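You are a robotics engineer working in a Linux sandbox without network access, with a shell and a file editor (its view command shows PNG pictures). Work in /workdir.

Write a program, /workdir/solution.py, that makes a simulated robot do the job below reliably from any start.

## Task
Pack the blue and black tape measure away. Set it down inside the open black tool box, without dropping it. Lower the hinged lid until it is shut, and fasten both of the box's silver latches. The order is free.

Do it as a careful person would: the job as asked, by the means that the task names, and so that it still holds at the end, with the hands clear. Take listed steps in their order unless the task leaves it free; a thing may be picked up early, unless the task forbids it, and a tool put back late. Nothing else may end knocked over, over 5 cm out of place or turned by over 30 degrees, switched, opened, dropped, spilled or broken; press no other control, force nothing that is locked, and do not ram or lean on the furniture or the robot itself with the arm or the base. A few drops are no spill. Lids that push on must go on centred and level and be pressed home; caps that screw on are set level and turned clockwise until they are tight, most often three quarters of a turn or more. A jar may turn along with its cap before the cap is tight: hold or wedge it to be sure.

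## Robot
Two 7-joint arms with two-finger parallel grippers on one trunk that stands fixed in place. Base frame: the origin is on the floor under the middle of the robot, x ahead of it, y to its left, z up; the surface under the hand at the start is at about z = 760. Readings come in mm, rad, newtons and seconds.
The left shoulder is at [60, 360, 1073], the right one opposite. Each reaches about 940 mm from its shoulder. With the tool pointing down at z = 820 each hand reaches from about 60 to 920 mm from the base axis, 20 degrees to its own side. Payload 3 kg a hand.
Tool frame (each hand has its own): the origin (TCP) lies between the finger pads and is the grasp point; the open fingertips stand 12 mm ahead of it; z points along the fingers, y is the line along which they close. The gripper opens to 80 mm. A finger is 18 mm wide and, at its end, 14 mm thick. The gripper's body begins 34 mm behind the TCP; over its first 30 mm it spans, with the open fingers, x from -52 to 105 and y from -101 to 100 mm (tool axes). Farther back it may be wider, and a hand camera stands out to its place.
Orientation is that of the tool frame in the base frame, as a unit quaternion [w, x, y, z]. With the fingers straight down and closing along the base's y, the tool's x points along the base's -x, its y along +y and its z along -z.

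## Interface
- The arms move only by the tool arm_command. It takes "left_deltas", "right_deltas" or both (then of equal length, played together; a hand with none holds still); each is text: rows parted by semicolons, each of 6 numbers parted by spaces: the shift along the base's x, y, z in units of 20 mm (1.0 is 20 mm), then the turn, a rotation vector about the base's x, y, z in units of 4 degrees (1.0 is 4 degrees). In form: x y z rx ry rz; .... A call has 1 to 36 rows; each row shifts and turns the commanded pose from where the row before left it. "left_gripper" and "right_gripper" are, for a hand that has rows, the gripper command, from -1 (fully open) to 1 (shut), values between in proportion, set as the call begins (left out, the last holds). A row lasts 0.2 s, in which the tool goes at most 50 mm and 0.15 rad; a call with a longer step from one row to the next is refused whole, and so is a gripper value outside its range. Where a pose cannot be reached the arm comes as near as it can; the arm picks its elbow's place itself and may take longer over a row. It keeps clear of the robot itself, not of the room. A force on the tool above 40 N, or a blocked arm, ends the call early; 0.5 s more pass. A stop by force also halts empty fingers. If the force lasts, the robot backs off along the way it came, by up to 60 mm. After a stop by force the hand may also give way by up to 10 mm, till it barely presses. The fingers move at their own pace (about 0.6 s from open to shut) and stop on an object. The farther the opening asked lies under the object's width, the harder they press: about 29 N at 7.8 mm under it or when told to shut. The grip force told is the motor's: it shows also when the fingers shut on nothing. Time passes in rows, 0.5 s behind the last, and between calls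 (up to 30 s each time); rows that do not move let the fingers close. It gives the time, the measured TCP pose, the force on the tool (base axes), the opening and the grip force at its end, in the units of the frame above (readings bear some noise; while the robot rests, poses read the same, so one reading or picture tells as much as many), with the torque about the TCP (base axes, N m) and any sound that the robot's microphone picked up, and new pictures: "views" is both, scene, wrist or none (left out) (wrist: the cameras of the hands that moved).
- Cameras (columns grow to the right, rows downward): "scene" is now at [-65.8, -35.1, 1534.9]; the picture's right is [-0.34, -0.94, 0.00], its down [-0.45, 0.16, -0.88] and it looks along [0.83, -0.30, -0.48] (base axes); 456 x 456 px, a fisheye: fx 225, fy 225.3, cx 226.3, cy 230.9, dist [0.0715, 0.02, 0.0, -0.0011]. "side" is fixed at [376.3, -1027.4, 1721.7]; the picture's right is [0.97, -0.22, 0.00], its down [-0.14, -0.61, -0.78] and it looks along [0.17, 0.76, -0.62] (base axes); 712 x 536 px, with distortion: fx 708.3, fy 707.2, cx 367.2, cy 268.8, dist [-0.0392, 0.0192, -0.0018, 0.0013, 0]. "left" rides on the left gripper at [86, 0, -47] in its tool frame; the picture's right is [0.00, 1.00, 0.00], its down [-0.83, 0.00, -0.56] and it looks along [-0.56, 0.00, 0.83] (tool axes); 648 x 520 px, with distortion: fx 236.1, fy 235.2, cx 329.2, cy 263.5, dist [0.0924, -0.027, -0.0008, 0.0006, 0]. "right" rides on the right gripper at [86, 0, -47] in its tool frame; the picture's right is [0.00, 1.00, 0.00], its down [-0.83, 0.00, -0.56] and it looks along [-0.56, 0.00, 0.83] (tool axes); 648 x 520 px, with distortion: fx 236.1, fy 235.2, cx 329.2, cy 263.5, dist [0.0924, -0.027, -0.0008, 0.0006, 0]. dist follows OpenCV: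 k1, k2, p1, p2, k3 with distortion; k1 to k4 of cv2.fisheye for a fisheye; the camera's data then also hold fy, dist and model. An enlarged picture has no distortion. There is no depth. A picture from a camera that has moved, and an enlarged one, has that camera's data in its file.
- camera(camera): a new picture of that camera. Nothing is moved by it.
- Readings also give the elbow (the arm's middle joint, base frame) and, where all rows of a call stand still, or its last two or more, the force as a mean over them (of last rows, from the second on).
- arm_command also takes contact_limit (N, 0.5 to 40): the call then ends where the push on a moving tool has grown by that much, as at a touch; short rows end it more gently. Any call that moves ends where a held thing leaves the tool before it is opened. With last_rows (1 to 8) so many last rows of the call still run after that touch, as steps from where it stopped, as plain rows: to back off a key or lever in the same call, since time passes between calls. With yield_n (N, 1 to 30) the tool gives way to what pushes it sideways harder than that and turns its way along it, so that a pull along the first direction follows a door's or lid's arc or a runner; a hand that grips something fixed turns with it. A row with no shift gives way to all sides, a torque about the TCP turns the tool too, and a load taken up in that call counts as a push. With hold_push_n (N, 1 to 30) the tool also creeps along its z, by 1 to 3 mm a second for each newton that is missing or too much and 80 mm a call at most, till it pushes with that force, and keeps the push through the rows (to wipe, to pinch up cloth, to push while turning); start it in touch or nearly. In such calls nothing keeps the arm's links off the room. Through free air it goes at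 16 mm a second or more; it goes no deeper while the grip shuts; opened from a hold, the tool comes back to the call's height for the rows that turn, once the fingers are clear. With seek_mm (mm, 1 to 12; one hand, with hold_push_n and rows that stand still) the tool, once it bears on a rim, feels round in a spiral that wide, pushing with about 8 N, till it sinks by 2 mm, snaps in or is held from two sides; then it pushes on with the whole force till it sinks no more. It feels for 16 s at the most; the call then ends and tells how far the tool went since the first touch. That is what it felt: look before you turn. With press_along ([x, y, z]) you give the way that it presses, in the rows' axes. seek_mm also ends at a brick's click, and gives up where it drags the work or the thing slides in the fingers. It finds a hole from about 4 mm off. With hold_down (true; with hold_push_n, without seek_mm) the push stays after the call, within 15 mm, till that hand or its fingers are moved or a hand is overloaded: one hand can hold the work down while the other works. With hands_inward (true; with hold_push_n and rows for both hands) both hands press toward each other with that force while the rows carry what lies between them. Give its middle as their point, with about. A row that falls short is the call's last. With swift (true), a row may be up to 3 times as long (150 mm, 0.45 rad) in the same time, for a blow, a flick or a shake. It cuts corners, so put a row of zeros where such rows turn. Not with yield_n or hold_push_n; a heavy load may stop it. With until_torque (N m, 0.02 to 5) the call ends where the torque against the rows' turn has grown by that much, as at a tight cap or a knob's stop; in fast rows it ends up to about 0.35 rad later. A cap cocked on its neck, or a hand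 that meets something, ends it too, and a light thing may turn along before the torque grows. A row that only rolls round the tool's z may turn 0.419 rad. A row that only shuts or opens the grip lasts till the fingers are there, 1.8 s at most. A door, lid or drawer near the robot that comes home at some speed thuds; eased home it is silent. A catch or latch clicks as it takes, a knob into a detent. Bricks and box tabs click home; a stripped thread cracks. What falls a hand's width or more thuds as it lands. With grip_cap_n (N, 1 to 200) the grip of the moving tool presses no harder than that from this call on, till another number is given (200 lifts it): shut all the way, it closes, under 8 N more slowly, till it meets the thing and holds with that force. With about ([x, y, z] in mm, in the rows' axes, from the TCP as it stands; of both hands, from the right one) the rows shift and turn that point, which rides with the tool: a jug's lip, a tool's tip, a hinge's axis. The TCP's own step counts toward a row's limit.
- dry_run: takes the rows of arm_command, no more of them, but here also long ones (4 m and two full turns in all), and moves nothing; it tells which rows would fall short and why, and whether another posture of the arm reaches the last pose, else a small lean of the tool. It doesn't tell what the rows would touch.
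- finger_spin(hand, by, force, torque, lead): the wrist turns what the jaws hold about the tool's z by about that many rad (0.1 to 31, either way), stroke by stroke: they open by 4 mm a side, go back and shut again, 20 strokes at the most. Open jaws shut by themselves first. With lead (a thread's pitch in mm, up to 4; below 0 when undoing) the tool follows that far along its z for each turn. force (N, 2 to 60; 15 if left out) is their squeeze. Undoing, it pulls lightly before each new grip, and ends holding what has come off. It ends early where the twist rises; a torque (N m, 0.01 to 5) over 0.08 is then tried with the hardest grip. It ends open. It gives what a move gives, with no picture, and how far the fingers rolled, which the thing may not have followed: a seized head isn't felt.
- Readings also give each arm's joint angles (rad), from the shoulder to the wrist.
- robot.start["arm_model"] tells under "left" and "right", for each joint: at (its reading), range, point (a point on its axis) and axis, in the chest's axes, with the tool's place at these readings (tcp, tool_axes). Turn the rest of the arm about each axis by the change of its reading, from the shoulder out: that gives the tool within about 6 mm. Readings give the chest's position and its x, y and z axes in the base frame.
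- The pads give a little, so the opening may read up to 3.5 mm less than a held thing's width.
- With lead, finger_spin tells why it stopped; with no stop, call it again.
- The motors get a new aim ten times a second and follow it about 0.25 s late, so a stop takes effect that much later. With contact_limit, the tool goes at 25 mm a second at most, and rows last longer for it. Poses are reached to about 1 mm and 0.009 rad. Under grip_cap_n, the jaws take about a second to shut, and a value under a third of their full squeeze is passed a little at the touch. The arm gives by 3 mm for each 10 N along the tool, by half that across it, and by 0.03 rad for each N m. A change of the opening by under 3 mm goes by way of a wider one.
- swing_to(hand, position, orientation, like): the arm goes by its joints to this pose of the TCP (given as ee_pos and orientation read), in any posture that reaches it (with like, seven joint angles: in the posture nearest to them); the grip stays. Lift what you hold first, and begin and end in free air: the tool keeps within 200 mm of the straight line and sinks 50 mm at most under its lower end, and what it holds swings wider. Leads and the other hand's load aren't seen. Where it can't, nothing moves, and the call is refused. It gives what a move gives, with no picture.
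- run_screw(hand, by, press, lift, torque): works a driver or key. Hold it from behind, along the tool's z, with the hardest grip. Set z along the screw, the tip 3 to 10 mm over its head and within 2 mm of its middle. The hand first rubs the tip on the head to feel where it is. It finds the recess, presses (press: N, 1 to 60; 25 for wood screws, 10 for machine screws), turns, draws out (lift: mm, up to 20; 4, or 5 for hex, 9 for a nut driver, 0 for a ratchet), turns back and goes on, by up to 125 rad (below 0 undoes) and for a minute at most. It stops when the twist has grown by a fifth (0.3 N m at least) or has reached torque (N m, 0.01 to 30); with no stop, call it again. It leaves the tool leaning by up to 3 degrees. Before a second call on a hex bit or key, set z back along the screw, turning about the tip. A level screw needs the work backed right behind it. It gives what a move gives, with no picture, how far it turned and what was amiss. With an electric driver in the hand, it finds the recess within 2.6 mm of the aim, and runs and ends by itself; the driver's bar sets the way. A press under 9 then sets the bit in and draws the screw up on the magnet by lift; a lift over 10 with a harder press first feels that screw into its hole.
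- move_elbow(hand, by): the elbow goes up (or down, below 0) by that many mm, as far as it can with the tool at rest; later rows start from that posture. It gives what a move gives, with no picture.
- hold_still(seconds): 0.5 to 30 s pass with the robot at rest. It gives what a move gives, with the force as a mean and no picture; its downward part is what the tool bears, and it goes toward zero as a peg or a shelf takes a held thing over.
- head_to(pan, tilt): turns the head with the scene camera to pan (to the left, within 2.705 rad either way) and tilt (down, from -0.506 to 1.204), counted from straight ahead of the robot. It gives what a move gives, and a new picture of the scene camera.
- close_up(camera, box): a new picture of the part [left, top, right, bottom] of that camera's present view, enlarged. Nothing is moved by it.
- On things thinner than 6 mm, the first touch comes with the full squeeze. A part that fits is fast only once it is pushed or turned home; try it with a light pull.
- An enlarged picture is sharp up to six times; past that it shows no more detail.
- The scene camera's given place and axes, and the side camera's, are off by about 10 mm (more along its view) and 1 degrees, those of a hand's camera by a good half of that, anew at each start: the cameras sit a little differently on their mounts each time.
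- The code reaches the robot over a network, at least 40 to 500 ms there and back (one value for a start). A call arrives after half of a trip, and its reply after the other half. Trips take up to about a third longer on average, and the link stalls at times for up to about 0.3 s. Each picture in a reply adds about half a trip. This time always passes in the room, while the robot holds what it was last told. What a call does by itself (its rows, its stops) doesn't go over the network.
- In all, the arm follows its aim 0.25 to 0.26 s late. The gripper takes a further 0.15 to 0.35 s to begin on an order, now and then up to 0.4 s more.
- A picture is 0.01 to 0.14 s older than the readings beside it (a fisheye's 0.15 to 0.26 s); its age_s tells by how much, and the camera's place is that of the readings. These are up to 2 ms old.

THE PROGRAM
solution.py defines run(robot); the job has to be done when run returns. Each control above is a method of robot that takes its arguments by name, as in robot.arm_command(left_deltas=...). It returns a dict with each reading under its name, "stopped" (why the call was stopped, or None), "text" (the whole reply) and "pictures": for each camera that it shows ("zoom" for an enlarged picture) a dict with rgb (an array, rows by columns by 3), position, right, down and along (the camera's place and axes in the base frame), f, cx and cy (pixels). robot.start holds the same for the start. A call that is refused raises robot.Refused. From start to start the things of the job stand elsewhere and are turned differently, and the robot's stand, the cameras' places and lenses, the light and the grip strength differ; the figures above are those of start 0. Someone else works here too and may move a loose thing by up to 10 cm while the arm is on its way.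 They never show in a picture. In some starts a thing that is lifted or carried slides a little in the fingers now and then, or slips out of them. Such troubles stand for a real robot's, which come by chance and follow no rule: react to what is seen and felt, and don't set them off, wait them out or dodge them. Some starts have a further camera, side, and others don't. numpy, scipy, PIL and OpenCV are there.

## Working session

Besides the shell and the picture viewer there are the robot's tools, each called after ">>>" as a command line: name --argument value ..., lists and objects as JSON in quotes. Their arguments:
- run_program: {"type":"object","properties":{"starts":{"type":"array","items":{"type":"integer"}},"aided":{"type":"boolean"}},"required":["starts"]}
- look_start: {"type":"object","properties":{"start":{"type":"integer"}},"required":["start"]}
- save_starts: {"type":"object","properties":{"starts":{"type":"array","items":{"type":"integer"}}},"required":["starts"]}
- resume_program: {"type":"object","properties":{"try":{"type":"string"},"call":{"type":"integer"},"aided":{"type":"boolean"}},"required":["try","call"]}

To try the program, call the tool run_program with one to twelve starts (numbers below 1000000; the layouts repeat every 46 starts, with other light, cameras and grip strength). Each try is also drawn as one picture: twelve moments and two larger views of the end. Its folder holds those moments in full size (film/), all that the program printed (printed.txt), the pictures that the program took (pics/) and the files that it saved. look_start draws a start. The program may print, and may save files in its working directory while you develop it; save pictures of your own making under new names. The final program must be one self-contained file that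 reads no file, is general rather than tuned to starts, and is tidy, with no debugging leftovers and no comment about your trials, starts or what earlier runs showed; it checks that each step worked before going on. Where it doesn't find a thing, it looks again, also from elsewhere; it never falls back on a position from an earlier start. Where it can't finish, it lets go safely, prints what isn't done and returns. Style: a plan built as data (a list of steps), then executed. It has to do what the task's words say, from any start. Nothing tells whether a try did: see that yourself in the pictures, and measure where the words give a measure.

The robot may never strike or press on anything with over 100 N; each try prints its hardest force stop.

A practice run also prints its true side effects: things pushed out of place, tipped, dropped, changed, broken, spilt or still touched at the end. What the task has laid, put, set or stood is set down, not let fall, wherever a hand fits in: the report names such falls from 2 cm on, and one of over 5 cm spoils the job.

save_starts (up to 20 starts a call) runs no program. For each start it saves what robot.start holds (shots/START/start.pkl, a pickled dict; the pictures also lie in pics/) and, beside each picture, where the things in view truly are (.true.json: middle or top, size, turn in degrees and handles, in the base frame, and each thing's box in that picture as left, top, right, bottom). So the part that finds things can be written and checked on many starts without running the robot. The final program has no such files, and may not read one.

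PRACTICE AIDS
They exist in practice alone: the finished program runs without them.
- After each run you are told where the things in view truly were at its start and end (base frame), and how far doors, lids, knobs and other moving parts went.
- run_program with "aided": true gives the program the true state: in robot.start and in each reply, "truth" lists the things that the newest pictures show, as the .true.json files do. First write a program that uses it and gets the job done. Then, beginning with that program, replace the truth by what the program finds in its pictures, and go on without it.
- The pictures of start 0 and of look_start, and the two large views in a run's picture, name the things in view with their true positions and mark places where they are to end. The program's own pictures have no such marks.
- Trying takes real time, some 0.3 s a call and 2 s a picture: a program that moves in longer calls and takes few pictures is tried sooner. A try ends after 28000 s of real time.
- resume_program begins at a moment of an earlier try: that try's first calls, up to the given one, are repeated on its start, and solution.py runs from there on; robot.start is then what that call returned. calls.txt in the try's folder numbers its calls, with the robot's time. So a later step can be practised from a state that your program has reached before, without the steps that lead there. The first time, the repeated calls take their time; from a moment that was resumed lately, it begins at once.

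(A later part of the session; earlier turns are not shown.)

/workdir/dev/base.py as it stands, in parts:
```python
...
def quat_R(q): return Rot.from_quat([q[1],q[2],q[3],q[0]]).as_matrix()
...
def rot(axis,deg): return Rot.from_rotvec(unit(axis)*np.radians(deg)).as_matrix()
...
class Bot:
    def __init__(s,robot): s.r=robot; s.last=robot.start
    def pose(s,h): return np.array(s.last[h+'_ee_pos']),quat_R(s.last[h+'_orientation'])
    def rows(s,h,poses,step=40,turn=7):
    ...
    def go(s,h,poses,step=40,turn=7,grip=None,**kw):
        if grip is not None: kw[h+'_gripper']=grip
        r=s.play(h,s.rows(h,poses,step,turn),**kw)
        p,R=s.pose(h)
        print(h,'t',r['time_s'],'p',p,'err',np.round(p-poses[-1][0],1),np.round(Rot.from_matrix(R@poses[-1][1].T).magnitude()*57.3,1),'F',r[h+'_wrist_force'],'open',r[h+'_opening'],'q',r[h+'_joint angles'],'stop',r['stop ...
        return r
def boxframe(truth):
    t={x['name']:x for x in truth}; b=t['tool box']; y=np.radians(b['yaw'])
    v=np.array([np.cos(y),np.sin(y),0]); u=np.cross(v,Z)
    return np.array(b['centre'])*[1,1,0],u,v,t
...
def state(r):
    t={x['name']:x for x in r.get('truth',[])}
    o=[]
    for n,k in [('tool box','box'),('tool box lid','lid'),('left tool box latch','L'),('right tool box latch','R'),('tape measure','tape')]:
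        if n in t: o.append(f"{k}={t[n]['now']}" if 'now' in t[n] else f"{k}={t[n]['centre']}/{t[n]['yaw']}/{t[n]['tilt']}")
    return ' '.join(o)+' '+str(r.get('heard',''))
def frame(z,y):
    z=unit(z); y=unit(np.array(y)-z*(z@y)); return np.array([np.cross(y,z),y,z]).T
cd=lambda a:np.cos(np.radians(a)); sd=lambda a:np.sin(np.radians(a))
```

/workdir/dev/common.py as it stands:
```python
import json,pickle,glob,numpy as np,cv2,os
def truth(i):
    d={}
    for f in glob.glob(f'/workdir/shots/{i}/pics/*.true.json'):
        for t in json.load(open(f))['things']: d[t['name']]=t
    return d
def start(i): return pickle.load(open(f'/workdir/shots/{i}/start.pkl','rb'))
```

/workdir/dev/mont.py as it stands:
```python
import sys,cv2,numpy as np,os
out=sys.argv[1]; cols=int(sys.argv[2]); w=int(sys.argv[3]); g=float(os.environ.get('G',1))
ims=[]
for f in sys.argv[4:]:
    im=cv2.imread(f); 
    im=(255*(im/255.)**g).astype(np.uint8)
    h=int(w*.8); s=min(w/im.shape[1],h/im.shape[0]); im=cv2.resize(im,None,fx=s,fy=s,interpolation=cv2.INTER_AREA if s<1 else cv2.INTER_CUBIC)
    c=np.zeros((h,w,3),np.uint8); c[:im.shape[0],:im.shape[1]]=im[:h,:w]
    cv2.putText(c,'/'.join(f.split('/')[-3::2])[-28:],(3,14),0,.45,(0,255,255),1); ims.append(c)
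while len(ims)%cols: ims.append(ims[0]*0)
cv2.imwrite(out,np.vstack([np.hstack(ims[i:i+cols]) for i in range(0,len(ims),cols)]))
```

View /workdir/dev/out/a.png

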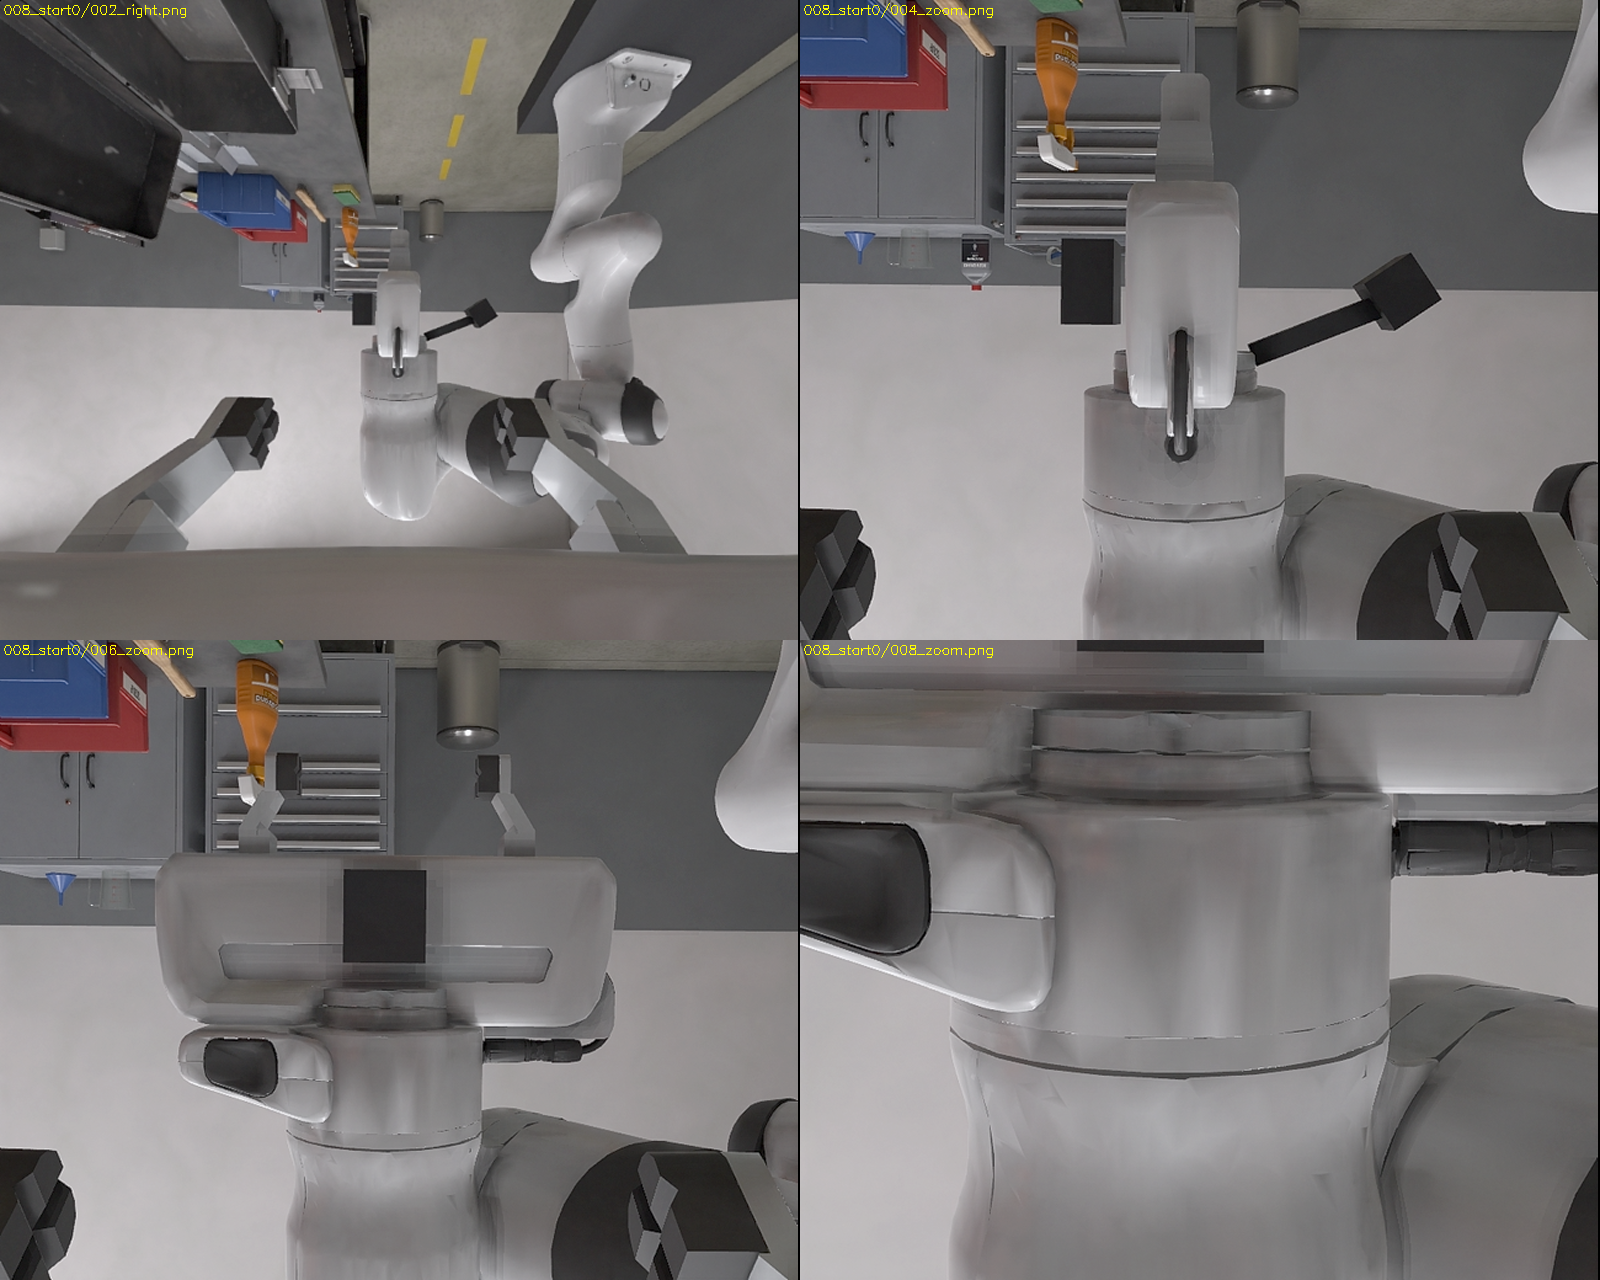

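```bash
cd /workdir; cat > dev/kin.py <<'E'
import numpy as np
from base import *
LO=np.array([-2.862,-1.728,-2.862,0.105,-2.862,-0.576,-3.648]);HI=np.array([2.862,1.728,2.862,3.037,2.862,3.124,2.077])
M=np.diag([1,-1,1.])
S=np.array([60,-360,1073.])
def dot(a,b): return (a*b).sum(-1)
def nrm(a): return a/np.linalg.norm(a,axis=-1,keepdims=True)
def ang(a,b,n): return np.arctan2(dot(np.cross(a,b),n),dot(a,b))
def ik(hand,p,R,q7=None):
    """all postures for one pose; returns q (n,7), and geometry"""
    p=np.asarray(p,float)
    if hand=='left': p=M@p; R=M@R@M
    if q7 is None: q7=np.linspace(LO[6],HI[6],200)
    q7=np.r_[q7,q7]; sg=np.repeat([1,-1],len(q7)//2)[:,None]
    z=R[:,2]; c,s=np.cos(q7)[:,None],np.sin(q7)[:,None]
    x6=-R[:,0]*c+R[:,1]*s; a6=R[:,1]*c+R[:,0]*s
    W=p-207*z-88*x6
    L=np.linalg.norm(W-S,axis=1); d=(W-S)/L[:,None]
    l1,l2=np.hypot(316,82.5),np.hypot(384,82.5); b1,b2=np.arctan2(82.5,316),np.arctan2(82.5,384)
    with np.errstate(invalid='ignore'):
        bend=np.arccos((L*L-l1*l1-l2*l2)/(2*l1*l2)); q4=bend+b1+b2
        dl=np.arccos((L*L+l2*l2-l1*l1)/(2*L*l2))+b2
        e1=nrm(d-a6*dot(d,a6)[:,None]); e2=np.cross(a6,e1)
        ca=(np.cos(dl)/dot(d,e1))[:,None]; a5=e1*ca+sg*e2*np.sqrt(1-ca*ca)
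    a4=nrm(np.cross(d,a5))
    a3=a5*np.cos(q4)[:,None]-np.cross(a4,a5)*np.sin(q4)[:,None]
    E=S+316*a3+82.5*np.cross(a4,a3)
    q6=ang(a5,z+0*a5,a6); q6=np.where(q6<-1.5,q6+2*np.pi,q6)
    q5=ang(a4,a6,a5)
    out=[]
    for f in (1,-1):
        q1=np.arctan2(f*a3[:,1],f*a3[:,0]); q2=f*np.arccos(np.clip(a3[:,2],-1,1))
        a2=np.stack([-np.sin(q1),np.cos(q1),0*q1],1); q3=ang(a2,a4,a3)
        out.append(np.stack([q1,q2,q3,q4,q5,q6,q7],1))
    q=np.where((np.abs(out[0][:,0])+np.abs(out[0][:,2])<np.abs(out[1][:,0])+np.abs(out[1][:,2]))[:,None],out[0],out[1])
    ok=np.all((q>LO+.05)&(q<HI-.05),1)
    g=dict(W=W,E=E,a5=a5,a6=a6,a4=a4,a3=a3,x6=x6)
    g={k:(x[ok]@M if hand=='left' else x[ok]) for k,x in g.items()}
    g['L']=L[ok]
    return q[ok],g
def arm_spheres(g,z):
    W,a5,a6,E,a4,x6=g['W'],g['a5'],g['a6'],g['E'],g['a4'],g['x6']
    P=[];r=[]
    for al,sd_,rad in [(0,0,52),(0,40,52),(0,80,52),(60,92,36),(110,85,36),(160,62,42),(220,5,56),(280,0,58),(330,0,58)]:
        P.append(W-al*a5+sd_*a6); r.append(rad)
    for k in (-45,0,45): P.append(E+k*a4); r.append(60)
    P.append(W+44*x6); r.append(50)
    P.append(W+88*x6-20*z); r.append(48)
    return np.stack(P,1),np.array(r,float)
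def hand_spheres(hand,opening):
    s=[]
    for y in np.linspace(-84,84,8): s+=[(0,y,-52,18),(0,y*.95,-75,26),(0,y*.9,-98,30)]
    for y in (-6,6):
        for zz in (-53,-69): s.append((-41,y,zz,12))
    s+=[(92,0,-56,17),(70,0,-69,7),(50,0,-81,7),(0,0,-135,45),(0,0,-170,45)]
    s+=[(-52,0,-130,26),(-72,0,-128,20)] if False else []
    k=1 if hand=='right' else -1
    s+=[(-8,0,-135,45),(0,k*55,-130,26),(0,k*74,-128,18)]
    for k in (-1,1):
        o=opening/2
        s+=[(x,k*(o+7),zz,7) for x in (-2,2) for zz in (5,-2)]+[(0,k*(o+14),-14,10),(0,k*(o+18),-26,10)]
    return np.array(s,float)
def sdf_box(P,c,h,Rm=None):
    d=P-c
    if Rm is not None: d=d@Rm
    d=np.abs(d)-h
    return np.linalg.norm(np.maximum(d,0),axis=-1)+np.minimum(d.max(-1),0)
def box_dist(P,C,u,v,lid,walls=True,with_lid=True):
    """distance of points to tool box"""
    Q=np.stack([(P-C)@u,(P-C)@v,P[...,2]],-1)
    o=sdf_box(Q,np.array([0,0,821.5]),np.array([104,200,61.5]))
    i=sdf_box(Q,np.array([0,0,967]),np.array([100,196,200]))
    d=np.maximum(o,-i)
    if with_lid:
        Rl=np.array([[cd(lid),0,sd(lid)],[0,1,0],[-sd(lid),0,cd(lid)]])
        Ql=(Q-[-106,0,884])@Rl.T
        dl=sdf_box(Ql,np.array([106,0,27.5]),np.array([98,194,21.5]))-6
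        dh=sdf_box(Ql,np.array([106,0,70]),np.array([10,85,15]))
        d=np.minimum(d,np.minimum(dl,dh))
    return np.minimum(d,P[...,2]-760)
if __name__=='__main__':
    from common import *
    for i in (0,6):
        s=start(i)
        for h in ('left','right'):
            q0=np.array(s[h+'_joint angles']); q,g=ik(h,s[h+'_ee_pos'],quat_R(s[h+'_orientation']),np.array([q0[6]]))
            print(q0,s[h+'_elbow']); print(q.round(3),g['E'].round(),g['a6'].round(2))
    q,g=ik('right',[757.7, -252.1, 1118.5],quat_R([0.07, -0.554, 0.828, 0.048]),np.array([-1.073])); print(q.round(3),g['E'],[0.009, 0.44, 0.14, 1.368, 0.094, 1.255, -1.073])
    q,g=ik('right',[630.9, -127.0, 1069.5],quat_R([0.382, 0.016, 0.924, -0.01]),np.array([.815])); print(q.round(3),g['E'],[-1.236, -0.333, 1.588, 2.337, -0.312, 0.093, 0.815])
E
cd dev; python3 kin.py
```

```text
[ 0.061  0.028  0.091  1.454 -0.002  1.66   0.15 ] [149.1, 344.6, 1385.6]
[[ 1.090e-01  2.800e-02  4.100e-02  1.454e+00 -1.000e-03  1.660e+00
   1.500e-01]] [[ 150.  347. 1387.]] [[-0.15 -0.99  0.  ]]
[0.133 0.003 0.096 1.44  0.    1.696 0.229] [140.1, -339.4, 1388.8]
[[-0.144  0.005  0.373  1.44  -0.002  1.697  0.229]] [[ 142. -341. 1389.]] [[-0.23  0.97  0.  ]]
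[ 0.541  0.208  0.101  1.361 -0.021  1.574  0.641] [180.2, 275.0, 1362.7]
[[ 0.533  0.208  0.11   1.361 -0.023  1.574  0.641]] [[ 181.  278. 1365.]] [[-0.6 -0.8  0. ]]
[ 0.086 -0.592 -0.12   1.965 -0.068  1.765 -0.028] [-49.1, -378.8, 1379.2]
[[ 0.086 -0.592 -0.121  1.966 -0.069  1.763 -0.028]] [[ -47. -379. 1381.]] [[0.03 1.   0.  ]]
[[ 0.011  0.44   0.137  1.368  0.095  1.255 -1.073]] [[ 268.3701124  -346.54743784 1324.1238237 ]] [0.009, 0.44, 0.14, 1.368, 0.094, 1.255, -1.073]
[[-1.24  -0.33   1.592  2.336 -0.316  0.093  0.815]] [[ 104.25619885 -234.90442345 1371.42040076]] [-1.236, -0.333, 1.588, 2.337, -0.312, 0.093, 0.815]
```

```bash
cd /workdir/dev; python3 - <<'E'
import re
s=open('kin.py').read()
s=s.replace("    s+=[(-52,0,-130,26),(-72,0,-128,20)] if False else []\n    k=1 if hand=='right' else -1\n    s+=[(-8,0,-135,45),(0,k*55,-130,26),(0,k*74,-128,18)]","    k=-1 if hand=='right' else 1\n    s+=[(0,k*50,-132,26),(0,k*72,-128,18),(0,-k*85,-115,14)]")
open('kin.py','w').write(s)
E
cat > f1.py <<'E'
from kin import *; from common import *
import itertools
def clear(hand,p,R,C,u,v,lid,op,n=60):
    hs=hand_spheres(hand,op); P=p+hs[:,:3]@R.T
    ch=(box_dist(P,C,u,v,lid)-hs[:,3]).min()
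    if ch<0: return ch,-99,None
    q,g=ik(hand,p,R,np.linspace(LO[6],HI[6],n))
    if not len(q): return ch,-99,None
    A,r=arm_spheres(g,R[:,2]); ca=(box_dist(A,C,u,v,lid)-r).min(1); ca[g['L']>712]=-98
    k=ca.argmax(); return ch,ca[k],q[k]
if __name__=='__main__':
  for i in range(46):
    C,u,v,t=boxframe(truth(i).values()); w=v*np.sign(v[1])
    best=(-999,)
    for yaw,pitch,a,c in itertools.product([-30,-15,0,15,30,150,165,180,195,210],[-30,-15,0,15,30],[-50,-25,0,25,50],[-85,-60]):
        R=rot(Z,yaw)@frame(-Z,w)@rot([0,1,0],pitch)
        p=C+a*u+c*w+815*Z
        ch,ca,q=clear('right',p,R,C,u,v,105,45)
        sc=min(ch*2,ca)
        if sc>best[0]: best=(round(sc),round(ch),round(ca),yaw,pitch,a,c,q if q is None else q.round(1))
    print(i,'A' if u[0]>0 else 'F',C[:2],t['tool box']['yaw'],best)
E
time python3 f1.py
```

```text
0 F [749.  85.] -88.0 (38, 19, 87, 195, 0, 25, -60, array([ 1. ,  1.3, -0.9,  1.1,  1. ,  1.2, -3.3]))
1 A [677.  40.] 81.0 (30, 15, 38, 150, -30, -25, -60, array([-0.4,  1.5,  1.4,  1.4, -1. ,  1.4, -1.6]))
2 F [778. 229.] -98.0 (-99, 13, -99, -30, -30, -50, -85, None)
3 A [703.  10.] 88.0 (18, 13, 18, 150, -30, -50, -60, array([ 0.3,  0.9,  0.1,  1.4,  0.4,  1.2, -2.4]))
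4 F [692. 156.] -81.0 (38, 19, 87, 195, 0, 25, -60, array([ 1.1,  1.2, -0.8,  1.1,  0.9,  1.2, -3.3]))
5 F [714.  65.] -92.0 (38, 19, 87, 195, 0, 25, -60, array([ 1.3,  1.4, -1.2,  1.3,  1.3,  1.3, -3.4]))
6 F [ 686. -143.] -71.0 (41, 20, 48, 15, -30, -50, -60, array([ 0.5,  0.8, -0.2,  1.7,  1.2,  0.3, -1.3]))
7 A [604.   0.] 92.0 (40, 20, 40, 165, -30, -50, -60, array([ 0.3,  0.7,  0.2,  1.7,  0.2,  1.1, -2.6]))
8 F [761. 118.] -93.0 (38, 19, 87, 195, 0, 25, -60, array([ 1. ,  1.4, -1. ,  0.8,  1. ,  1.3, -3.1]))
9 F [750.  50.] -90.0 (38, 19, 87, 195, 0, 25, -60, array([ 1.1,  1.4, -1.1,  1.2,  1.2,  1.3, -3.4]))
10 A [685. 157.] 103.0 (-24, 3, -24, 150, -15, -25, -85, array([ 0.4,  1.1,  0.2,  0.9, -0. ,  1.3, -2.3]))
11 F [700.   0.] -90.0 (38, 19, 87, 195, 0, 25, -60, array([ 1.1,  0.9, -0.7,  1.6,  0.7,  0.9, -3.4]))
12 A [736. 198.] 80.0 (-37, 1, -37, 150, -15, -50, -85, array([ 0.2,  1.4,  1.1,  0.8, -0.8,  1.3, -1.6]))
13 F [684.  64.] -72.0 (38, 19, 87, 195, 0, 25, -60, array([ 0.8,  0.9, -0.3,  1.5,  0.3,  0.8, -3.4]))
14 A [696. 233.] 98.0 (-50, 3, -50, 30, -15, 25, -85, array([ 0.7,  1.3, -0.1,  0.8,  0.1,  0.9, -0.1]))
15 A [705. 173.] 88.0 (-22, 3, -22, 150, -15, -25, -85, array([ 0.1,  1.5,  1.3,  0.9, -1.1,  1.4, -1.7]))
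16 F [690. 114.] -100.0 (38, 19, 87, 195, 0, 25, -60, array([ 1.3,  1.2, -1. ,  1.3,  1. ,  1.1, -3.1]))
17 F [740.  19.] -91.0 (38, 19, 87, 195, 0, 25, -60, array([ 1.1,  1.1, -0.9,  1.4,  0.9,  1.1, -3.4]))
18 A [742.  37.] 83.0 (4, 13, 4, 150, -30, -50, -60, array([ 0.4,  1. ,  0. ,  1.1,  0.4,  1.3, -2.3]))
19 F [706.  93.] -86.0 (38, 19, 87, 195, 0, 25, -60, array([ 1.2,  1.2, -1. ,  1.3,  1.1,  1.2, -3.4]))
20 F [614. 155.] -82.0 (38, 19, 87, 195, 0, 25, -60, array([ 1.4,  1.2, -1. ,  1.5,  1.1,  1.1, -3.4]))
21 A [753. 239.] 91.0 (-98, 5, -98, 180, 15, -25, -85, array([ 0.8,  1.4, -0.4,  0.5,  0.2,  1. , -2.5]))
22 F [781.  43.] -93.0 (38, 19, 87, 195, 0, 25, -60, array([ 1. ,  1.4, -1.1,  1. ,  1.2,  1.3, -3.3]))
23 A [711. 110.] 89.0 (-3, 0, -3, -30, 30, -50, -60, array([0.4, 1.1, 0.2, 1. , 0.3, 1.3, 0.9]))
24 F [768. 151.] -78.0 (30, 15, 32, 30, -30, -25, -60, array([ 0.8,  1.3, -0.5,  0.8,  0.8,  0.6, -0.5]))
25 F [803. 289.] -95.0 (-99, 13, -99, -30, -30, -50, -85, None)
26 A [674. 229.] 103.0 (-43, 1, -43, 150, -15, -50, -85, array([ 0.7,  1.2, -0.1,  0.8,  0.3,  1.3, -2.3]))
27 A [681. 156.] 85.0 (18, 15, 18, 150, -30, -25, -60, array([ 0. ,  1.6,  1.4,  0.9, -1. ,  1.5, -1.7]))
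28 A [737. 204.] 90.0 (-63, 0, -63, 0, -30, 25, -85, array([ 0.3,  1.3,  0.7,  0.9, -1.4,  0.9,  1.2]))
29 A [678. -50.] 97.0 (28, 15, 28, 150, -30, -25, -60, array([ 0.3,  0.9,  0. ,  1.4,  0.3,  1.3, -2.6]))
30 A [718. 235.] 94.0 (-64, 13, -64, 210, 30, 25, -60, array([ 0.3,  1.4,  0.7,  0.8, -1.1,  0.6, -2.7]))
31 A [661.  52.] 97.0 (20, 13, 20, 150, -30, -50, -60, array([ 0.4,  0.9,  0. ,  1.4,  0.4,  1.3, -2.5]))
32 F [725. 178.] -103.0 (38, 19, 87, 195, 0, 25, -60, array([ 1. ,  1.4, -0.9,  0.8,  0.9,  1.3, -2.8]))
33 A [681. 103.] 81.0 (30, 15, 38, 150, -30, -25, -60, array([-0.2,  1.5,  1.3,  1.2, -0.9,  1.4, -1.6]))
34 F [700.  50.] -90.0 (38, 19, 87, 195, 0, 25, -60, array([ 1.2,  1.1, -0.9,  1.5,  1. ,  1.1, -3.4]))
35 F [650.  -3.] -89.0 (41, 20, 52, 15, -30, -50, -60, array([ 0.7,  1. , -0.4,  1.1, -2.6, -0.5, -3.3]))
36 F [657. 191.] -92.0 (38, 19, 87, 195, 0, 25, -60, array([ 1.3,  1.3, -1. ,  1.2,  1.1,  1.2, -3.1]))
37 F [790.  52.] -93.0 (38, 19, 87, 195, 0, 25, -60, array([ 0.9,  1.3, -0.9,  0.9,  0.9,  1.2, -3.2]))
38 A [726. -45.] 80.0 (25, 13, 25, -30, 30, -25, -60, array([0.2, 0.9, 0.1, 1.3, 0.3, 1.2, 0.8]))
39 F [726.  -3.] -103.0 (38, 19, 87, 195, 0, 25, -60, array([ 1.2,  1.2, -1.1,  1.5,  1.1,  1.1, -3.3]))
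40 A [706. 204.] 93.0 (-44, 1, -44, 150, -15, -50, -85, array([ 0.9,  1.2, -0.5,  0.8,  0.7,  1.3, -2.3]))
41 A [698.  97.] 69.0 (50, 25, 50, 180, -30, -50, -60, array([-0.1,  1.5,  1.3,  1. , -0.9,  1.5, -1.9]))
42 F [777.  37.] -95.0 (38, 19, 87, 195, 0, 25, -60, array([ 1. ,  1.4, -1.2,  1.1,  1.2,  1.3, -3.3]))
43 F [718.  35.] -81.0 (38, 19, 87, 195, 0, 25, -60, array([ 0.9,  1. , -0.5,  1.4,  0.5,  0.9, -3.4]))
44 A [ 682. -136.] 76.0 (39, 20, 39, 165, -30, -50, -60, array([ 0.1,  0.7,  0.1,  1.7,  0.3,  1.1, -2.6]))
45 F [705. -37.] -95.0 (38, 19, 87, 195, 0, 25, -60, array([ 1.1,  0.9, -0.8,  1.7,  0.8,  0.9, -3.4]))
real	0m28.508s
user	0m26.608s
sys	0m0.178s
```

```bash
cd /workdir/dev; cat > f2.py <<'E'
from f1 import *
for i in [2,25,10,12,14,15,18,21,23,26,27,28,30,40,3]:
    C,u,v,t=boxframe(truth(i).values()); w=v*np.sign(v[1])
    best=(-999,)
    for yaw,pitch,a,c in itertools.product([-30,-15,0,15,30,150,165,180,195,210],[-30,-15,0,15,30],[-50,-25,0,25,50],[85,60]):
        R=rot(Z,yaw)@frame(-Z,w)@rot([0,1,0],pitch)
        p=C+a*u+c*w+815*Z
        ch,ca,q=clear('left',p,R,C,u,v,105,45)
        sc=min(ch*2,ca)
        if sc>best[0]: best=(round(sc),round(ch),round(ca),yaw,pitch,a,c,q if q is None else q.round(1))
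    print(i,'A' if u[0]>0 else 'F',C[:2],t['tool box']['yaw'],best)
E
time python3 f2.py
cd ..; cat dev/base.py > solution.py; cat >> solution.py <<'E'
def run(robot):
    b=Bot(robot)
    C,u,v,t=boxframe(robot.start['truth'])
    P=lambda a,c,z:C+a*u+c*v+z*Z
    def L(a,al,up,c): return P(-106+al*cd(a)-up*sd(a),c,884+al*sd(a)+up*cd(a))
    def fork(a,tilt,psi,al,up,out,side=-1):
        e=u*cd(a)+Z*sd(a); n=-u*sd(a)+Z*cd(a); s=v*side
        z0=-s*cd(psi)-e*sd(psi)
        z=z0*cd(tilt)-n*sd(tilt); y=n*cd(tilt)-z0*sd(tilt)
        R=frame(z,y*YS)
        tip=L(a,al,up,side*(200+out))
        return tip+40*y-12*z,R
    global YS
    YS=1
    if fork(60,0,0,0,0,0)[1][:,0]@u<0: YS=-1
    print(fork(105,0,20,170,-10,60),fork(0,30,20,170,-10,60))
    r=b.go('left',[fork(105,0,20,170,-12,80),fork(105,0,20,170,-12,-15)],views='wrist',step=25);print(state(r))
    for a0,a1 in [(105,80),(80,60),(60,40),(40,20),(20,8)]:
        r=b.go('left',[fork(a,30*min(1,(105-a)/70),20,170,np.interp(a,[35,105],[-8,-12]),-15) for a in np.linspace(a0,a1,8)[1:]],views='wrist');print(a1,state(r))
    for out,up in [(-10,16),(-7,13),(-4,8),(-2,5),(0,3),(3,2),(30,2)]:
        r=b.go('left',[fork(0,30,20,170,up,out)],step=3,views='wrist');print(out,state(r))
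    p,R=fork(0,30,20,170,2,30)
    b.go('left',[(p+[0,50,200],R)])
E
python3 -c "
import sys; sys.path.insert(0,'dev')
from common import *
for i in range(46):
    s=start(i)
" 
```

```text
2 F [778. 229.] -98.0 (40, 20, 40, -15, -30, -50, 60, array([ 0.5,  1. , -0.5,  1.5,  1.2,  0.5, -1.1]))
25 F [803. 289.] -95.0 (40, 20, 40, -15, -30, -50, 60, array([ 0.5,  1.1, -0.7,  1.3,  1.3,  0.6, -1.1]))
10 A [685. 157.] 103.0 (38, 20, 38, 195, -30, -50, 60, array([-0. ,  0.7,  0.2,  1.7,  0.2,  1.2, -2.6]))
12 A [736. 198.] 80.0 (15, 13, 15, 210, -30, -50, 60, array([ 0. ,  0.9,  0. ,  1.3,  0.2,  1.4, -2.8]))
14 A [696. 233.] 98.0 (36, 20, 36, 195, -30, -50, 60, array([ 0.2,  0.7, -0.2,  1.6,  0.3,  1.3, -2.9]))
15 A [705. 173.] 88.0 (30, 15, 32, 210, -30, -25, 60, array([ 0.1,  0.9, -0. ,  1.4,  0.3,  1.3, -2.7]))
18 A [742.  37.] 83.0 (4, 13, 4, 210, -30, -50, 60, array([ 0.3,  1.1, -0.1,  1.1,  0.4,  1.5, -2.6]))
21 A [753. 239.] 91.0 (19, 13, 19, 210, -30, -50, 60, array([-0. ,  0.9,  0.1,  1.3,  0.2,  1.4, -2.7]))
23 A [711. 110.] 89.0 (25, 15, 25, 210, -30, -25, 60, array([ 0.2,  0.9,  0. ,  1.3,  0.3,  1.3, -2.6]))
26 A [674. 229.] 103.0 (41, 20, 43, 195, -30, -50, 60, array([ 0.1,  0.6, -0. ,  1.8,  0.3,  1.2, -2.8]))
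27 A [681. 156.] 85.0 (32, 20, 32, 195, -30, -50, 60, array([ 0.2,  0.8,  0. ,  1.6,  0.2,  1.3, -2.9]))
28 A [737. 204.] 90.0 (24, 13, 24, 210, -30, -50, 60, array([ 0.1,  0.9,  0. ,  1.4,  0.3,  1.3, -2.7]))
30 A [718. 235.] 94.0 (30, 15, 33, 210, -30, -25, 60, array([ 0. ,  0.8, -0. ,  1.4,  0.3,  1.3, -2.7]))
40 A [706. 204.] 93.0 (30, 20, 30, 195, -30, -50, 60, array([ 0.2,  0.8, -0.1,  1.5,  0.3,  1.3, -2.9]))
3 A [703.  10.] 88.0 (18, 13, 18, 210, -30, -50, 60, array([ 0.3,  0.9,  0. ,  1.4,  0.4,  1.3, -2.5]))
real	0m10.757s
user	0m9.935s
sys	0m0.202s
```

>>> run_program --starts '[20]' --aided true

```text
start 20: the program ran to its end; ended at 27 s after 14 calls; force stops 0; side effects: none; picture: runs/009_start20/film.png
truly, at the start (base frame, mm): tape measure middle [753.0, -268.0, 793.0], turned 59.0 degrees; tool box middle [614.0, 155.0, 821.0], turned -82.0 degrees; tool box lid middle [787.0, 178.0, 978.0], turned to 105.0 degrees (shut 0.0, open 105.0); left tool box latch middle [466.0, 248.0, 855.0], turned to 90.0 degrees (shut 0.0, open 90.0); right tool box latch middle [495.0, 26.0, 855.0], turned to 90.0 degrees (shut 0.0, open 90.0)
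truly, at the end (base frame, mm): tape measure middle [753.0, -268.0, 793.0], turned 59.0 degrees; tool box middle [614.0, 155.0, 821.0], turned -82.0 degrees; tool box lid middle [612.0, 155.0, 926.0], turned to -0.0 degrees (shut 0.0, open 105.0); left tool box latch middle [465.0, 248.0, 855.0], turned to 90.0 degrees (shut 0.0, open 90.0); right tool box latch middle [495.0, 26.0, 855.0], turned to 90.0 degrees (shut 0.0, open 90.0)
truly, parts that move: tool box lid turns from 0 (shut) to 105 (open) degrees: 105 at the start, -0 to 105 on the way, -0 at the end; left tool box latch turns from 0 (shut) to 90 (open) degrees: 90 at the start, 90 to 90 on the way, 90 at the end; right tool box latch turns from 0 (shut) to 90 (open) degrees: 90 at the start, 90 to 90 on the way, 90 at the end
 L=90.0 R=90.0 tape=[753.0, -268.0, 793.0]/59.0/1 click
left t 13.3 p [534.1 359.  977. ] err [ 1.7 -0.2  0.6] 0.4 F [-0.6, 0.2, -0.5] open 80.0 q [-0.23, 0.007, -0.056, 2.438, 1.134, 1.126, -0.377] stop None None
20 box=[614.0, 155.0, 821.0]/-82.0/0 lid=-0.0 L=90.0 R=90.0 tape=[753.0, -268.0, 793.0]/59.0/1 
left t 15.4 p [516.5 357.8 941. ] err [-0.3  0.8 -0.4] 0.2 F [0.6, 0.1, 0.5] open 80.0 q [-0.229, 0.016, -0.054, 2.55, 1.333, 1.037, -0.742] stop None None
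8 box=[614.0, 155.0, 821.0]/-82.0/0 lid=-0.0 L=90.0 R=90.0 tape=[753.0, -268.0, 793.0]/59.0/1 
left t 16.7 p [509.9 360.8 940.2] err [-0.  -0.3 -0.4] 0.4 F [0.4, -0.7, -0.3] open 80.0 q [-0.236, -0.007, -0.061, 2.599, 1.433, 1.031, -0.927] stop None None
-10 box=[614.0, 155.0, 821.0]/-82.0/0 lid=-0.0 L=90.0 R=90.0 tape=[753.0, -268.0, 793.0]/59.0/1 
left t 17.8 p [509.3 363.7 938. ] err [-0.2 -0.3  0.4] 0.4 F [-0.1, -1.0, -0.4] open 80.0 q [-0.241, 0.003, -0.068, 2.595, 1.426, 1.042, -0.944] stop None None
-7 box=[614.0, 155.0, 821.0]/-82.0/0 lid=-0.0 L=90.0 R=90.0 tape=[753.0, -268.0, 793.0]/59.0/1 
left t 19.0 p [509.5 367.6 932.9] err [0.4 0.6 0.3] 0.4 F [-0.1, -0.1, -0.5] open 80.0 q [-0.246, 0.023, -0.073, 2.588, 1.426, 1.047, -0.958] stop None None
-4 box=[614.0, 155.0, 821.0]/-82.0/0 lid=-0.0 L=90.0 R=90.0 tape=[753.0, -268.0, 793.0]/59.0/1 
left t 20.1 p [508.3 368.4 929.2] err [-0.5 -0.6 -0.4] 0.7 F [0.0, -0.2, 0.8] open 80.0 q [-0.244, 0.023, -0.072, 2.594, 1.429, 1.031, -0.955] stop None None
-2 box=[614.0, 155.0, 821.0]/-82.0/0 lid=-0.0 L=90.0 R=90.0 tape=[753.0, -268.0, 793.0]/59.0/1 
left t 21.1 p [508.1 371.6 928. ] err [-0.4  0.6  0.4] 0.3 F [0.4, 1.2, 0.5] open 80.0 q [-0.251, 0.035, -0.079, 2.587, 1.422, 1.051, -0.972] stop None None
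0 box=[614.0, 155.0, 821.0]/-82.0/0 lid=-0.0 L=90.0 R=90.0 tape=[753.0, -268.0, 793.0]/59.0/1 
left t 22.0 p [507.9 373.8 926.8] err [-0.2 -0.2  0.2] 0.3 F [-0.1, -0.3, 0.2] open 80.0 q [-0.253, 0.038, -0.08, 2.585, 1.421, 1.049, -0.965] stop None None
3 box=[614.0, 155.0, 821.0]/-82.0/0 lid=-0.0 L=90.0 R=90.0 tape=[753.0, -268.0, 793.0]/59.0/1 
left t 24.7 p [504.7 400.2 926.7] err [ 0.4 -0.5  0.1] 0.3 F [0.2, 0.2, -0.1] open 80.0 q [-0.29, 0.054, -0.117, 2.564, 1.361, 1.087, -0.967] stop None None
30 box=[614.0, 155.0, 821.0]/-82.0/0 lid=-0.0 L=90.0 R=90.0 tape=[753.0, -268.0, 793.0]/59.0/1 
left t 26.5 p [ 502.8  452.5 1125.4] err [-1.5  1.8 -1.2] 0.2 F [1.1, -1.1, -0.4] open 80.0 q [-0.363, -0.293, -0.194, 2.417, 1.04, 1.325, -0.51] stop None None
```

```bash
cd /workdir; R=$(ls -d runs/* | tail -1); head -18 $R/printed.txt | cut -c1-200;  G=0.7 python3 dev/mont.py dev/out/a.png 3 520 $(ls $R/pics/*.png | sed -n '5p;7p;9,12p')
```

```text
(array([ 754.53277311,  448.69289231, 1044.40721219]), array([[ 0.28844344, -0.9565255 ,  0.04312009],
       [-0.30484329, -0.13443089, -0.94286738],
       [ 0.90767337,  0.25881905, -0.33036609]])) (array([500.1695145 , 430.39743182, 914.64101615]), array([[-8.82947593e-01, -2.34735781e-01,  4.06574300e-01],
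       [-4.69471563e-01,  4.41473796e-01, -7.64655046e-01],
       [ 8.32667268e-17, -8.66025404e-01, -5.00000000e-01]]))
left t 5.0 p [ 762.7  374.  1044.8] err [-0.4 -0.2 -0.1] 0.3 F [0.2, -0.1, -0.3] open 80.0 q [-0.253, 0.716, -0.068, 1.33, 1.189, 1.656, 1.311] stop None None
box=[614.0, 155.0, 821.0]/-82.0/0 lid=105.0 L=90.0 R=90.0 tape=[753.0, -268.0, 793.0]/59.0/1 
left t 7.1 p [ 690.8  372.2 1064.5] err [0.3 1.4 1.2] 0.5 F [-0.4, 0.0, 0.8] open 80.0 q [-0.271, 0.475, -0.065, 1.644, 1.117, 1.649, 0.822] stop None None
80 box=[614.0, 155.0, 821.0]/-82.0/0 lid=83.9 L=90.0 R=90.0 tape=[753.0, -268.0, 793.0]/59.0/1 
left t 9.2 p [ 629.9  367.1 1053.5] err [ 0.5 -0.2 -1.1] 0.4 F [0.1, 0.7, 0.3] open 80.0 q [-0.258, 0.288, -0.07, 1.902, 1.026, 1.552, 0.447] stop None None
60 box=[614.0, 155.0, 821.0]/-82.0/0 lid=21.4 L=90.0 R=90.0 tape=[753.0, -268.0, 793.0]/59.0/1 
left t 11.3 p [ 572.4  364.  1024.7] err [-1.2  0.1 -0.1] 0.4 F [0.7, -0.5, -0.1] open 80.0 q [-0.244, 0.112, -0.068, 2.178, 0.983, 1.37, 0.075] stop None None
40 box=[614.0, 155.0, 821.0]/-82.0/0 lid=-0.0 L=90.0 R=90.0 tape=[753.0, -268.0, 793.0]/59.0/1 click
left t 13.3 p [534.1 359.  977. ] err [ 1.7 -0.2  0.6] 0.4 F [-0.6, 0.2, -0.5] open 80.0 q [-0.23, 0.007, -0.056, 2.438, 1.134, 1.126, -0.377] stop None None
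20 box=[614.0, 155.0, 821.0]/-82.0/0 lid=-0.0 L=90.0 R=90.0 tape=[753.0, -268.0, 793.0]/59.0/1 
left t 15.4 p [516.5 357.8 941. ] err [-0.3  0.8 -0.4] 0.2 F [0.6, 0.1, 0.5] open 80.0 q [-0.229, 0.016, -0.054, 2.55, 1.333, 1.037, -0.742] stop None None
8 box=[614.0, 155.0, 821.0]/-82.0/0 lid=-0.0 L=90.0 R=90.0 tape=[753.0, -268.0, 793.0]/59.0/1 
left t 16.7 p [509.9 360.8 940.2] err [-0.  -0.3 -0.4] 0.4 F [0.4, -0.7, -0.3] open 80.0 q [-0.236, -0.007, -0.061, 2.599, 1.433, 1.031, -0.927] stop None None
```

View /workdir/dev/out/a.png

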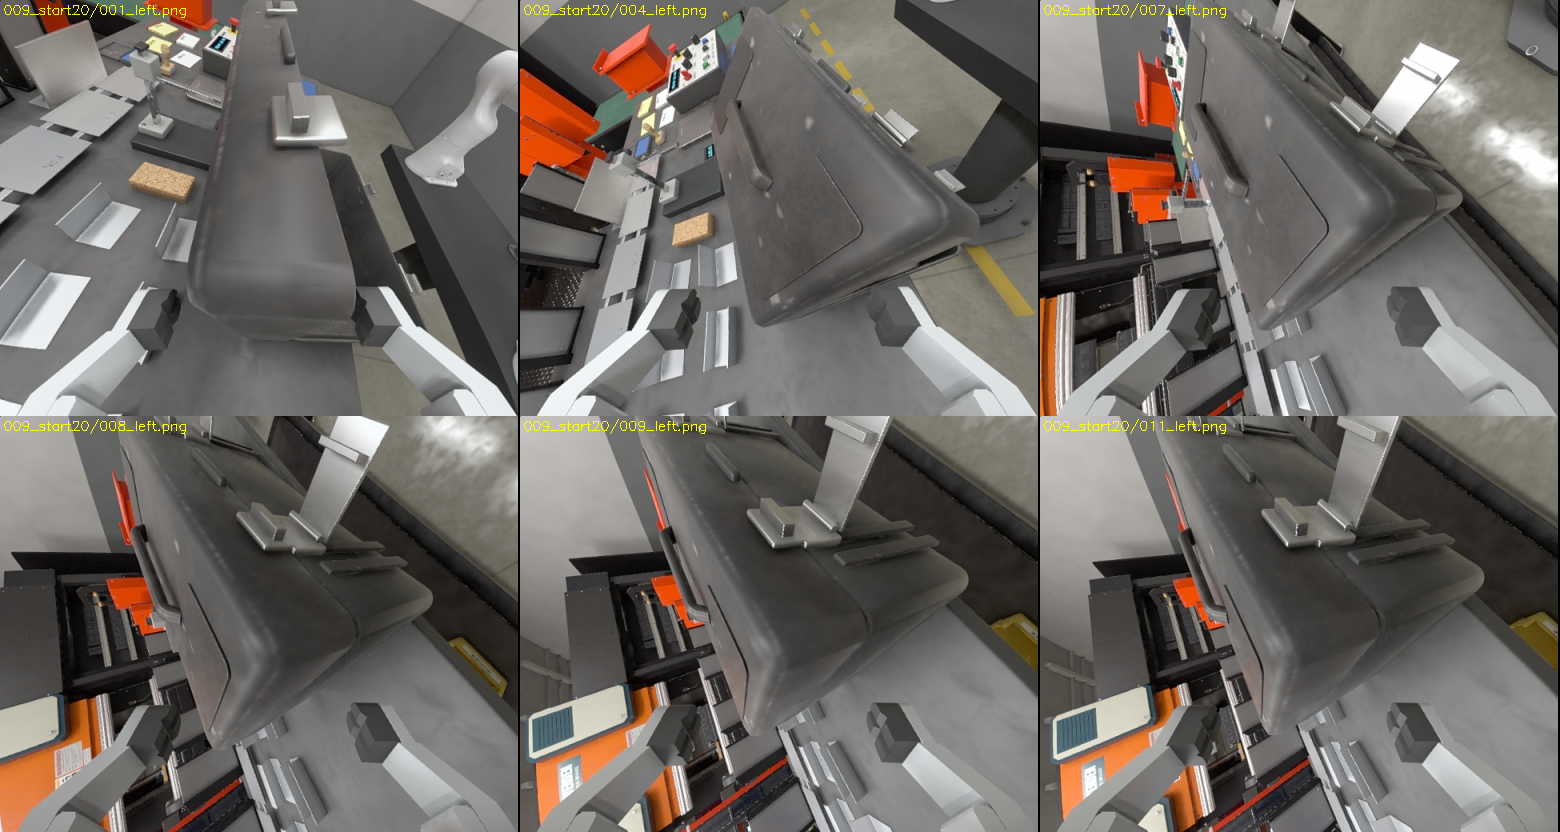

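```bash
cd /workdir; sed -i 's/y=n\*cd(tilt)-z0\*sd(tilt)/y=n*cd(tilt)+z0*sd(tilt)/; /print(fork/d' solution.py; cat >> solution.py <<'E'
    R=frame(-u*cd(40)-Z*sd(40),-v)
    tip=R@np.array([-9,0,12]); h='left'
    b.go(h,[(P(230,-112,1000),R),(P(200,-112,840)-tip,R),(P(152,-112,840)-tip,R),(P(152,-112,880)-tip,R),(P(140,-112,895)-tip,R)],grip=1,views='wrist')
    for a in [134,131,128,126,124,122,120,118,116]:
        r=b.go(h,[(P(a,-112,897)-tip,R)]*4,step=2,views='wrist'); print(a,state(r),r[h+'_mean force'])
    r=b.go(h,[(P(170,-112,900)-tip,R)],views='wrist'); print(state(r))
E
```

```text
(no output)
```

>>> run_program --starts '[20]' --aided true

```text
start 20: the program ran to its end; ended at 62 s after 27 calls; force stops 2, the hardest at 43 N; side effects: none; picture: runs/010_start20/film.png
truly, at the start (base frame, mm): tape measure middle [753.0, -268.0, 793.0], turned 59.0 degrees; tool box middle [614.0, 155.0, 821.0], turned -82.0 degrees; tool box lid middle [787.0, 178.0, 978.0], turned to 105.0 degrees (shut 0.0, open 105.0); left tool box latch middle [466.0, 248.0, 855.0], turned to 90.0 degrees (shut 0.0, open 90.0); right tool box latch middle [495.0, 26.0, 855.0], turned to 90.0 degrees (shut 0.0, open 90.0)
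truly, at the end (base frame, mm): tape measure middle [753.0, -268.0, 793.0], turned 59.0 degrees; tool box middle [604.0, 181.0, 821.0], turned -85.0 degrees; tool box lid middle [601.0, 180.0, 926.0], turned to -0.0 degrees (shut 0.0, open 105.0); left tool box latch middle [460.0, 281.0, 855.0], turned to 90.0 degrees (shut 0.0, open 90.0); right tool box latch middle [479.0, 57.0, 855.0], turned to 90.0 degrees (shut 0.0, open 90.0)
truly, parts that move: tool box lid turns from 0 (shut) to 105 (open) degrees: 105 at the start, -0 to 105 on the way, -0 at the end; left tool box latch turns from 0 (shut) to 90 (open) degrees: 90 at the start, 90 to 90 on the way, 90 at the end; right tool box latch turns from 0 (shut) to 90 (open) degrees: 90 at the start, 90 to 90 on the way, 90 at the end
0 R=90.0 tape=[753.0, -268.0, 793.0]/59.0/1  [0.08, 0.01, 0.11]
left t 50.0 p [454.3 246.  898.5] err [0.4 0.4 0.7] 0.2 F [-0.5, 0.0, 0.1] open 0.0 q [-0.911, -1.134, 1.845, 2.719, 2.466, 0.311, -1.009] stop None None
131 box=[604.0, 181.0, 821.0]/-85.0/0 lid=-0.0 L=90.0 R=90.0 tape=[753.0, -268.0, 793.0]/59.0/1  [0.04, 0.2, 0.15]
left t 51.7 p [455.8 244.6 897.4] err [-1.  -1.4 -0.4] 0.2 F [-0.4, 0.5, -0.2] open 0.0 q [-0.918, -1.136, 1.848, 2.712, 2.466, 0.311, -1.007] stop None None
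128 box=[604.0, 181.0, 821.0]/-85.0/0 lid=-0.0 L=90.0 R=90.0 tape=[753.0, -268.0, 793.0]/59.0/1  [-0.09, -0.04, -0.15]
left t 53.3 p [459.1 246.2 898.4] err [ 0.3 -0.1  0.6] 0.3 F [-0.2, 1.1, -0.1] open 0.0 q [-0.927, -1.143, 1.845, 2.71, 2.461, 0.321, -1.014] stop None None
126 box=[604.0, 181.0, 821.0]/-85.0/0 lid=-0.0 L=90.0 R=90.0 tape=[753.0, -268.0, 793.0]/59.0/1  [-0.1, 0.29, 0.07]
left t 54.8 p [460.9 247.2 897.5] err [ 0.1  0.6 -0.3] 0.3 F [1.1, -0.1, -0.4] open 0.0 q [-0.935, -1.15, 1.848, 2.707, 2.463, 0.328, -1.016] stop None None
124 box=[604.0, 181.0, 821.0]/-85.0/0 lid=-0.0 L=90.0 R=90.0 tape=[753.0, -268.0, 793.0]/59.0/1  [0.18, -0.3, 0.04]
left t 56.2 p [463.6 247.2 897.4] err [ 0.8  0.4 -0.4] 0.5 F [-0.5, 0.3, 0.0] open 0.0 q [-0.948, -1.147, 1.847, 2.698, 2.459, 0.326, -1.009] stop None None
122 box=[604.0, 181.0, 821.0]/-85.0/0 lid=-0.0 L=90.0 R=90.0 tape=[753.0, -268.0, 793.0]/59.0/1  [0.01, -0.26, 0.26]
left t 57.7 p [465.1 246.1 897.5] err [ 0.4 -1.  -0.3] 0.3 F [0.5, 0.3, -0.3] open 0.0 q [-0.946, -1.152, 1.845, 2.698, 2.461, 0.337, -1.014] stop None None
120 box=[604.0, 181.0, 821.0]/-85.0/0 lid=-0.0 L=90.0 R=90.0 tape=[753.0, -268.0, 793.0]/59.0/1  [0.14, 0.09, -0.04]
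left t 59.3 p [466.4 248.2 898.8] err [-0.3  0.8  1. ] 0.6 F [-0.2, 0.0, -0.1] open 0.0 q [-0.955, -1.143, 1.84, 2.697, 2.438, 0.335, -1.014] stop None None
118 box=[604.0, 181.0, 821.0]/-85.0/0 lid=-0.0 L=90.0 R=90.0 tape=[753.0, -268.0, 793.0]/59.0/1  [0.14, 0.19, -0.12]
left t 61.0 p [468.7 246.7 898. ] err [-0.  -1.   0.2] 0.3 F [-0.4, 0.6, 0.8] open 0.0 q [-0.963, -1.152, 1.847, 2.688, 2.452, 0.333, -1.009] stop None None
116 box=[604.0, 181.0, 821.0]/-85.0/0 lid=-0.0 L=90.0 R=90.0 tape=[753.0, -268.0, 793.0]/59.0/1  [0.09, -0.1, 0.01]
left t 62.2 p [414.6 240.5 899.8] err [-0.6  0.3 -1. ] 0.4 F [0.1, 0.0, -0.5] open 0.0 q [-0.757, -1.08, 1.847, 2.796, 2.505, 0.234, -0.991] stop None None
box=[604.0, 181.0, 821.0]/-85.0/0 lid=-0.0 L=90.0 R=90.0 tape=[753.0, -268.0, 793.0]/59.0/1
```

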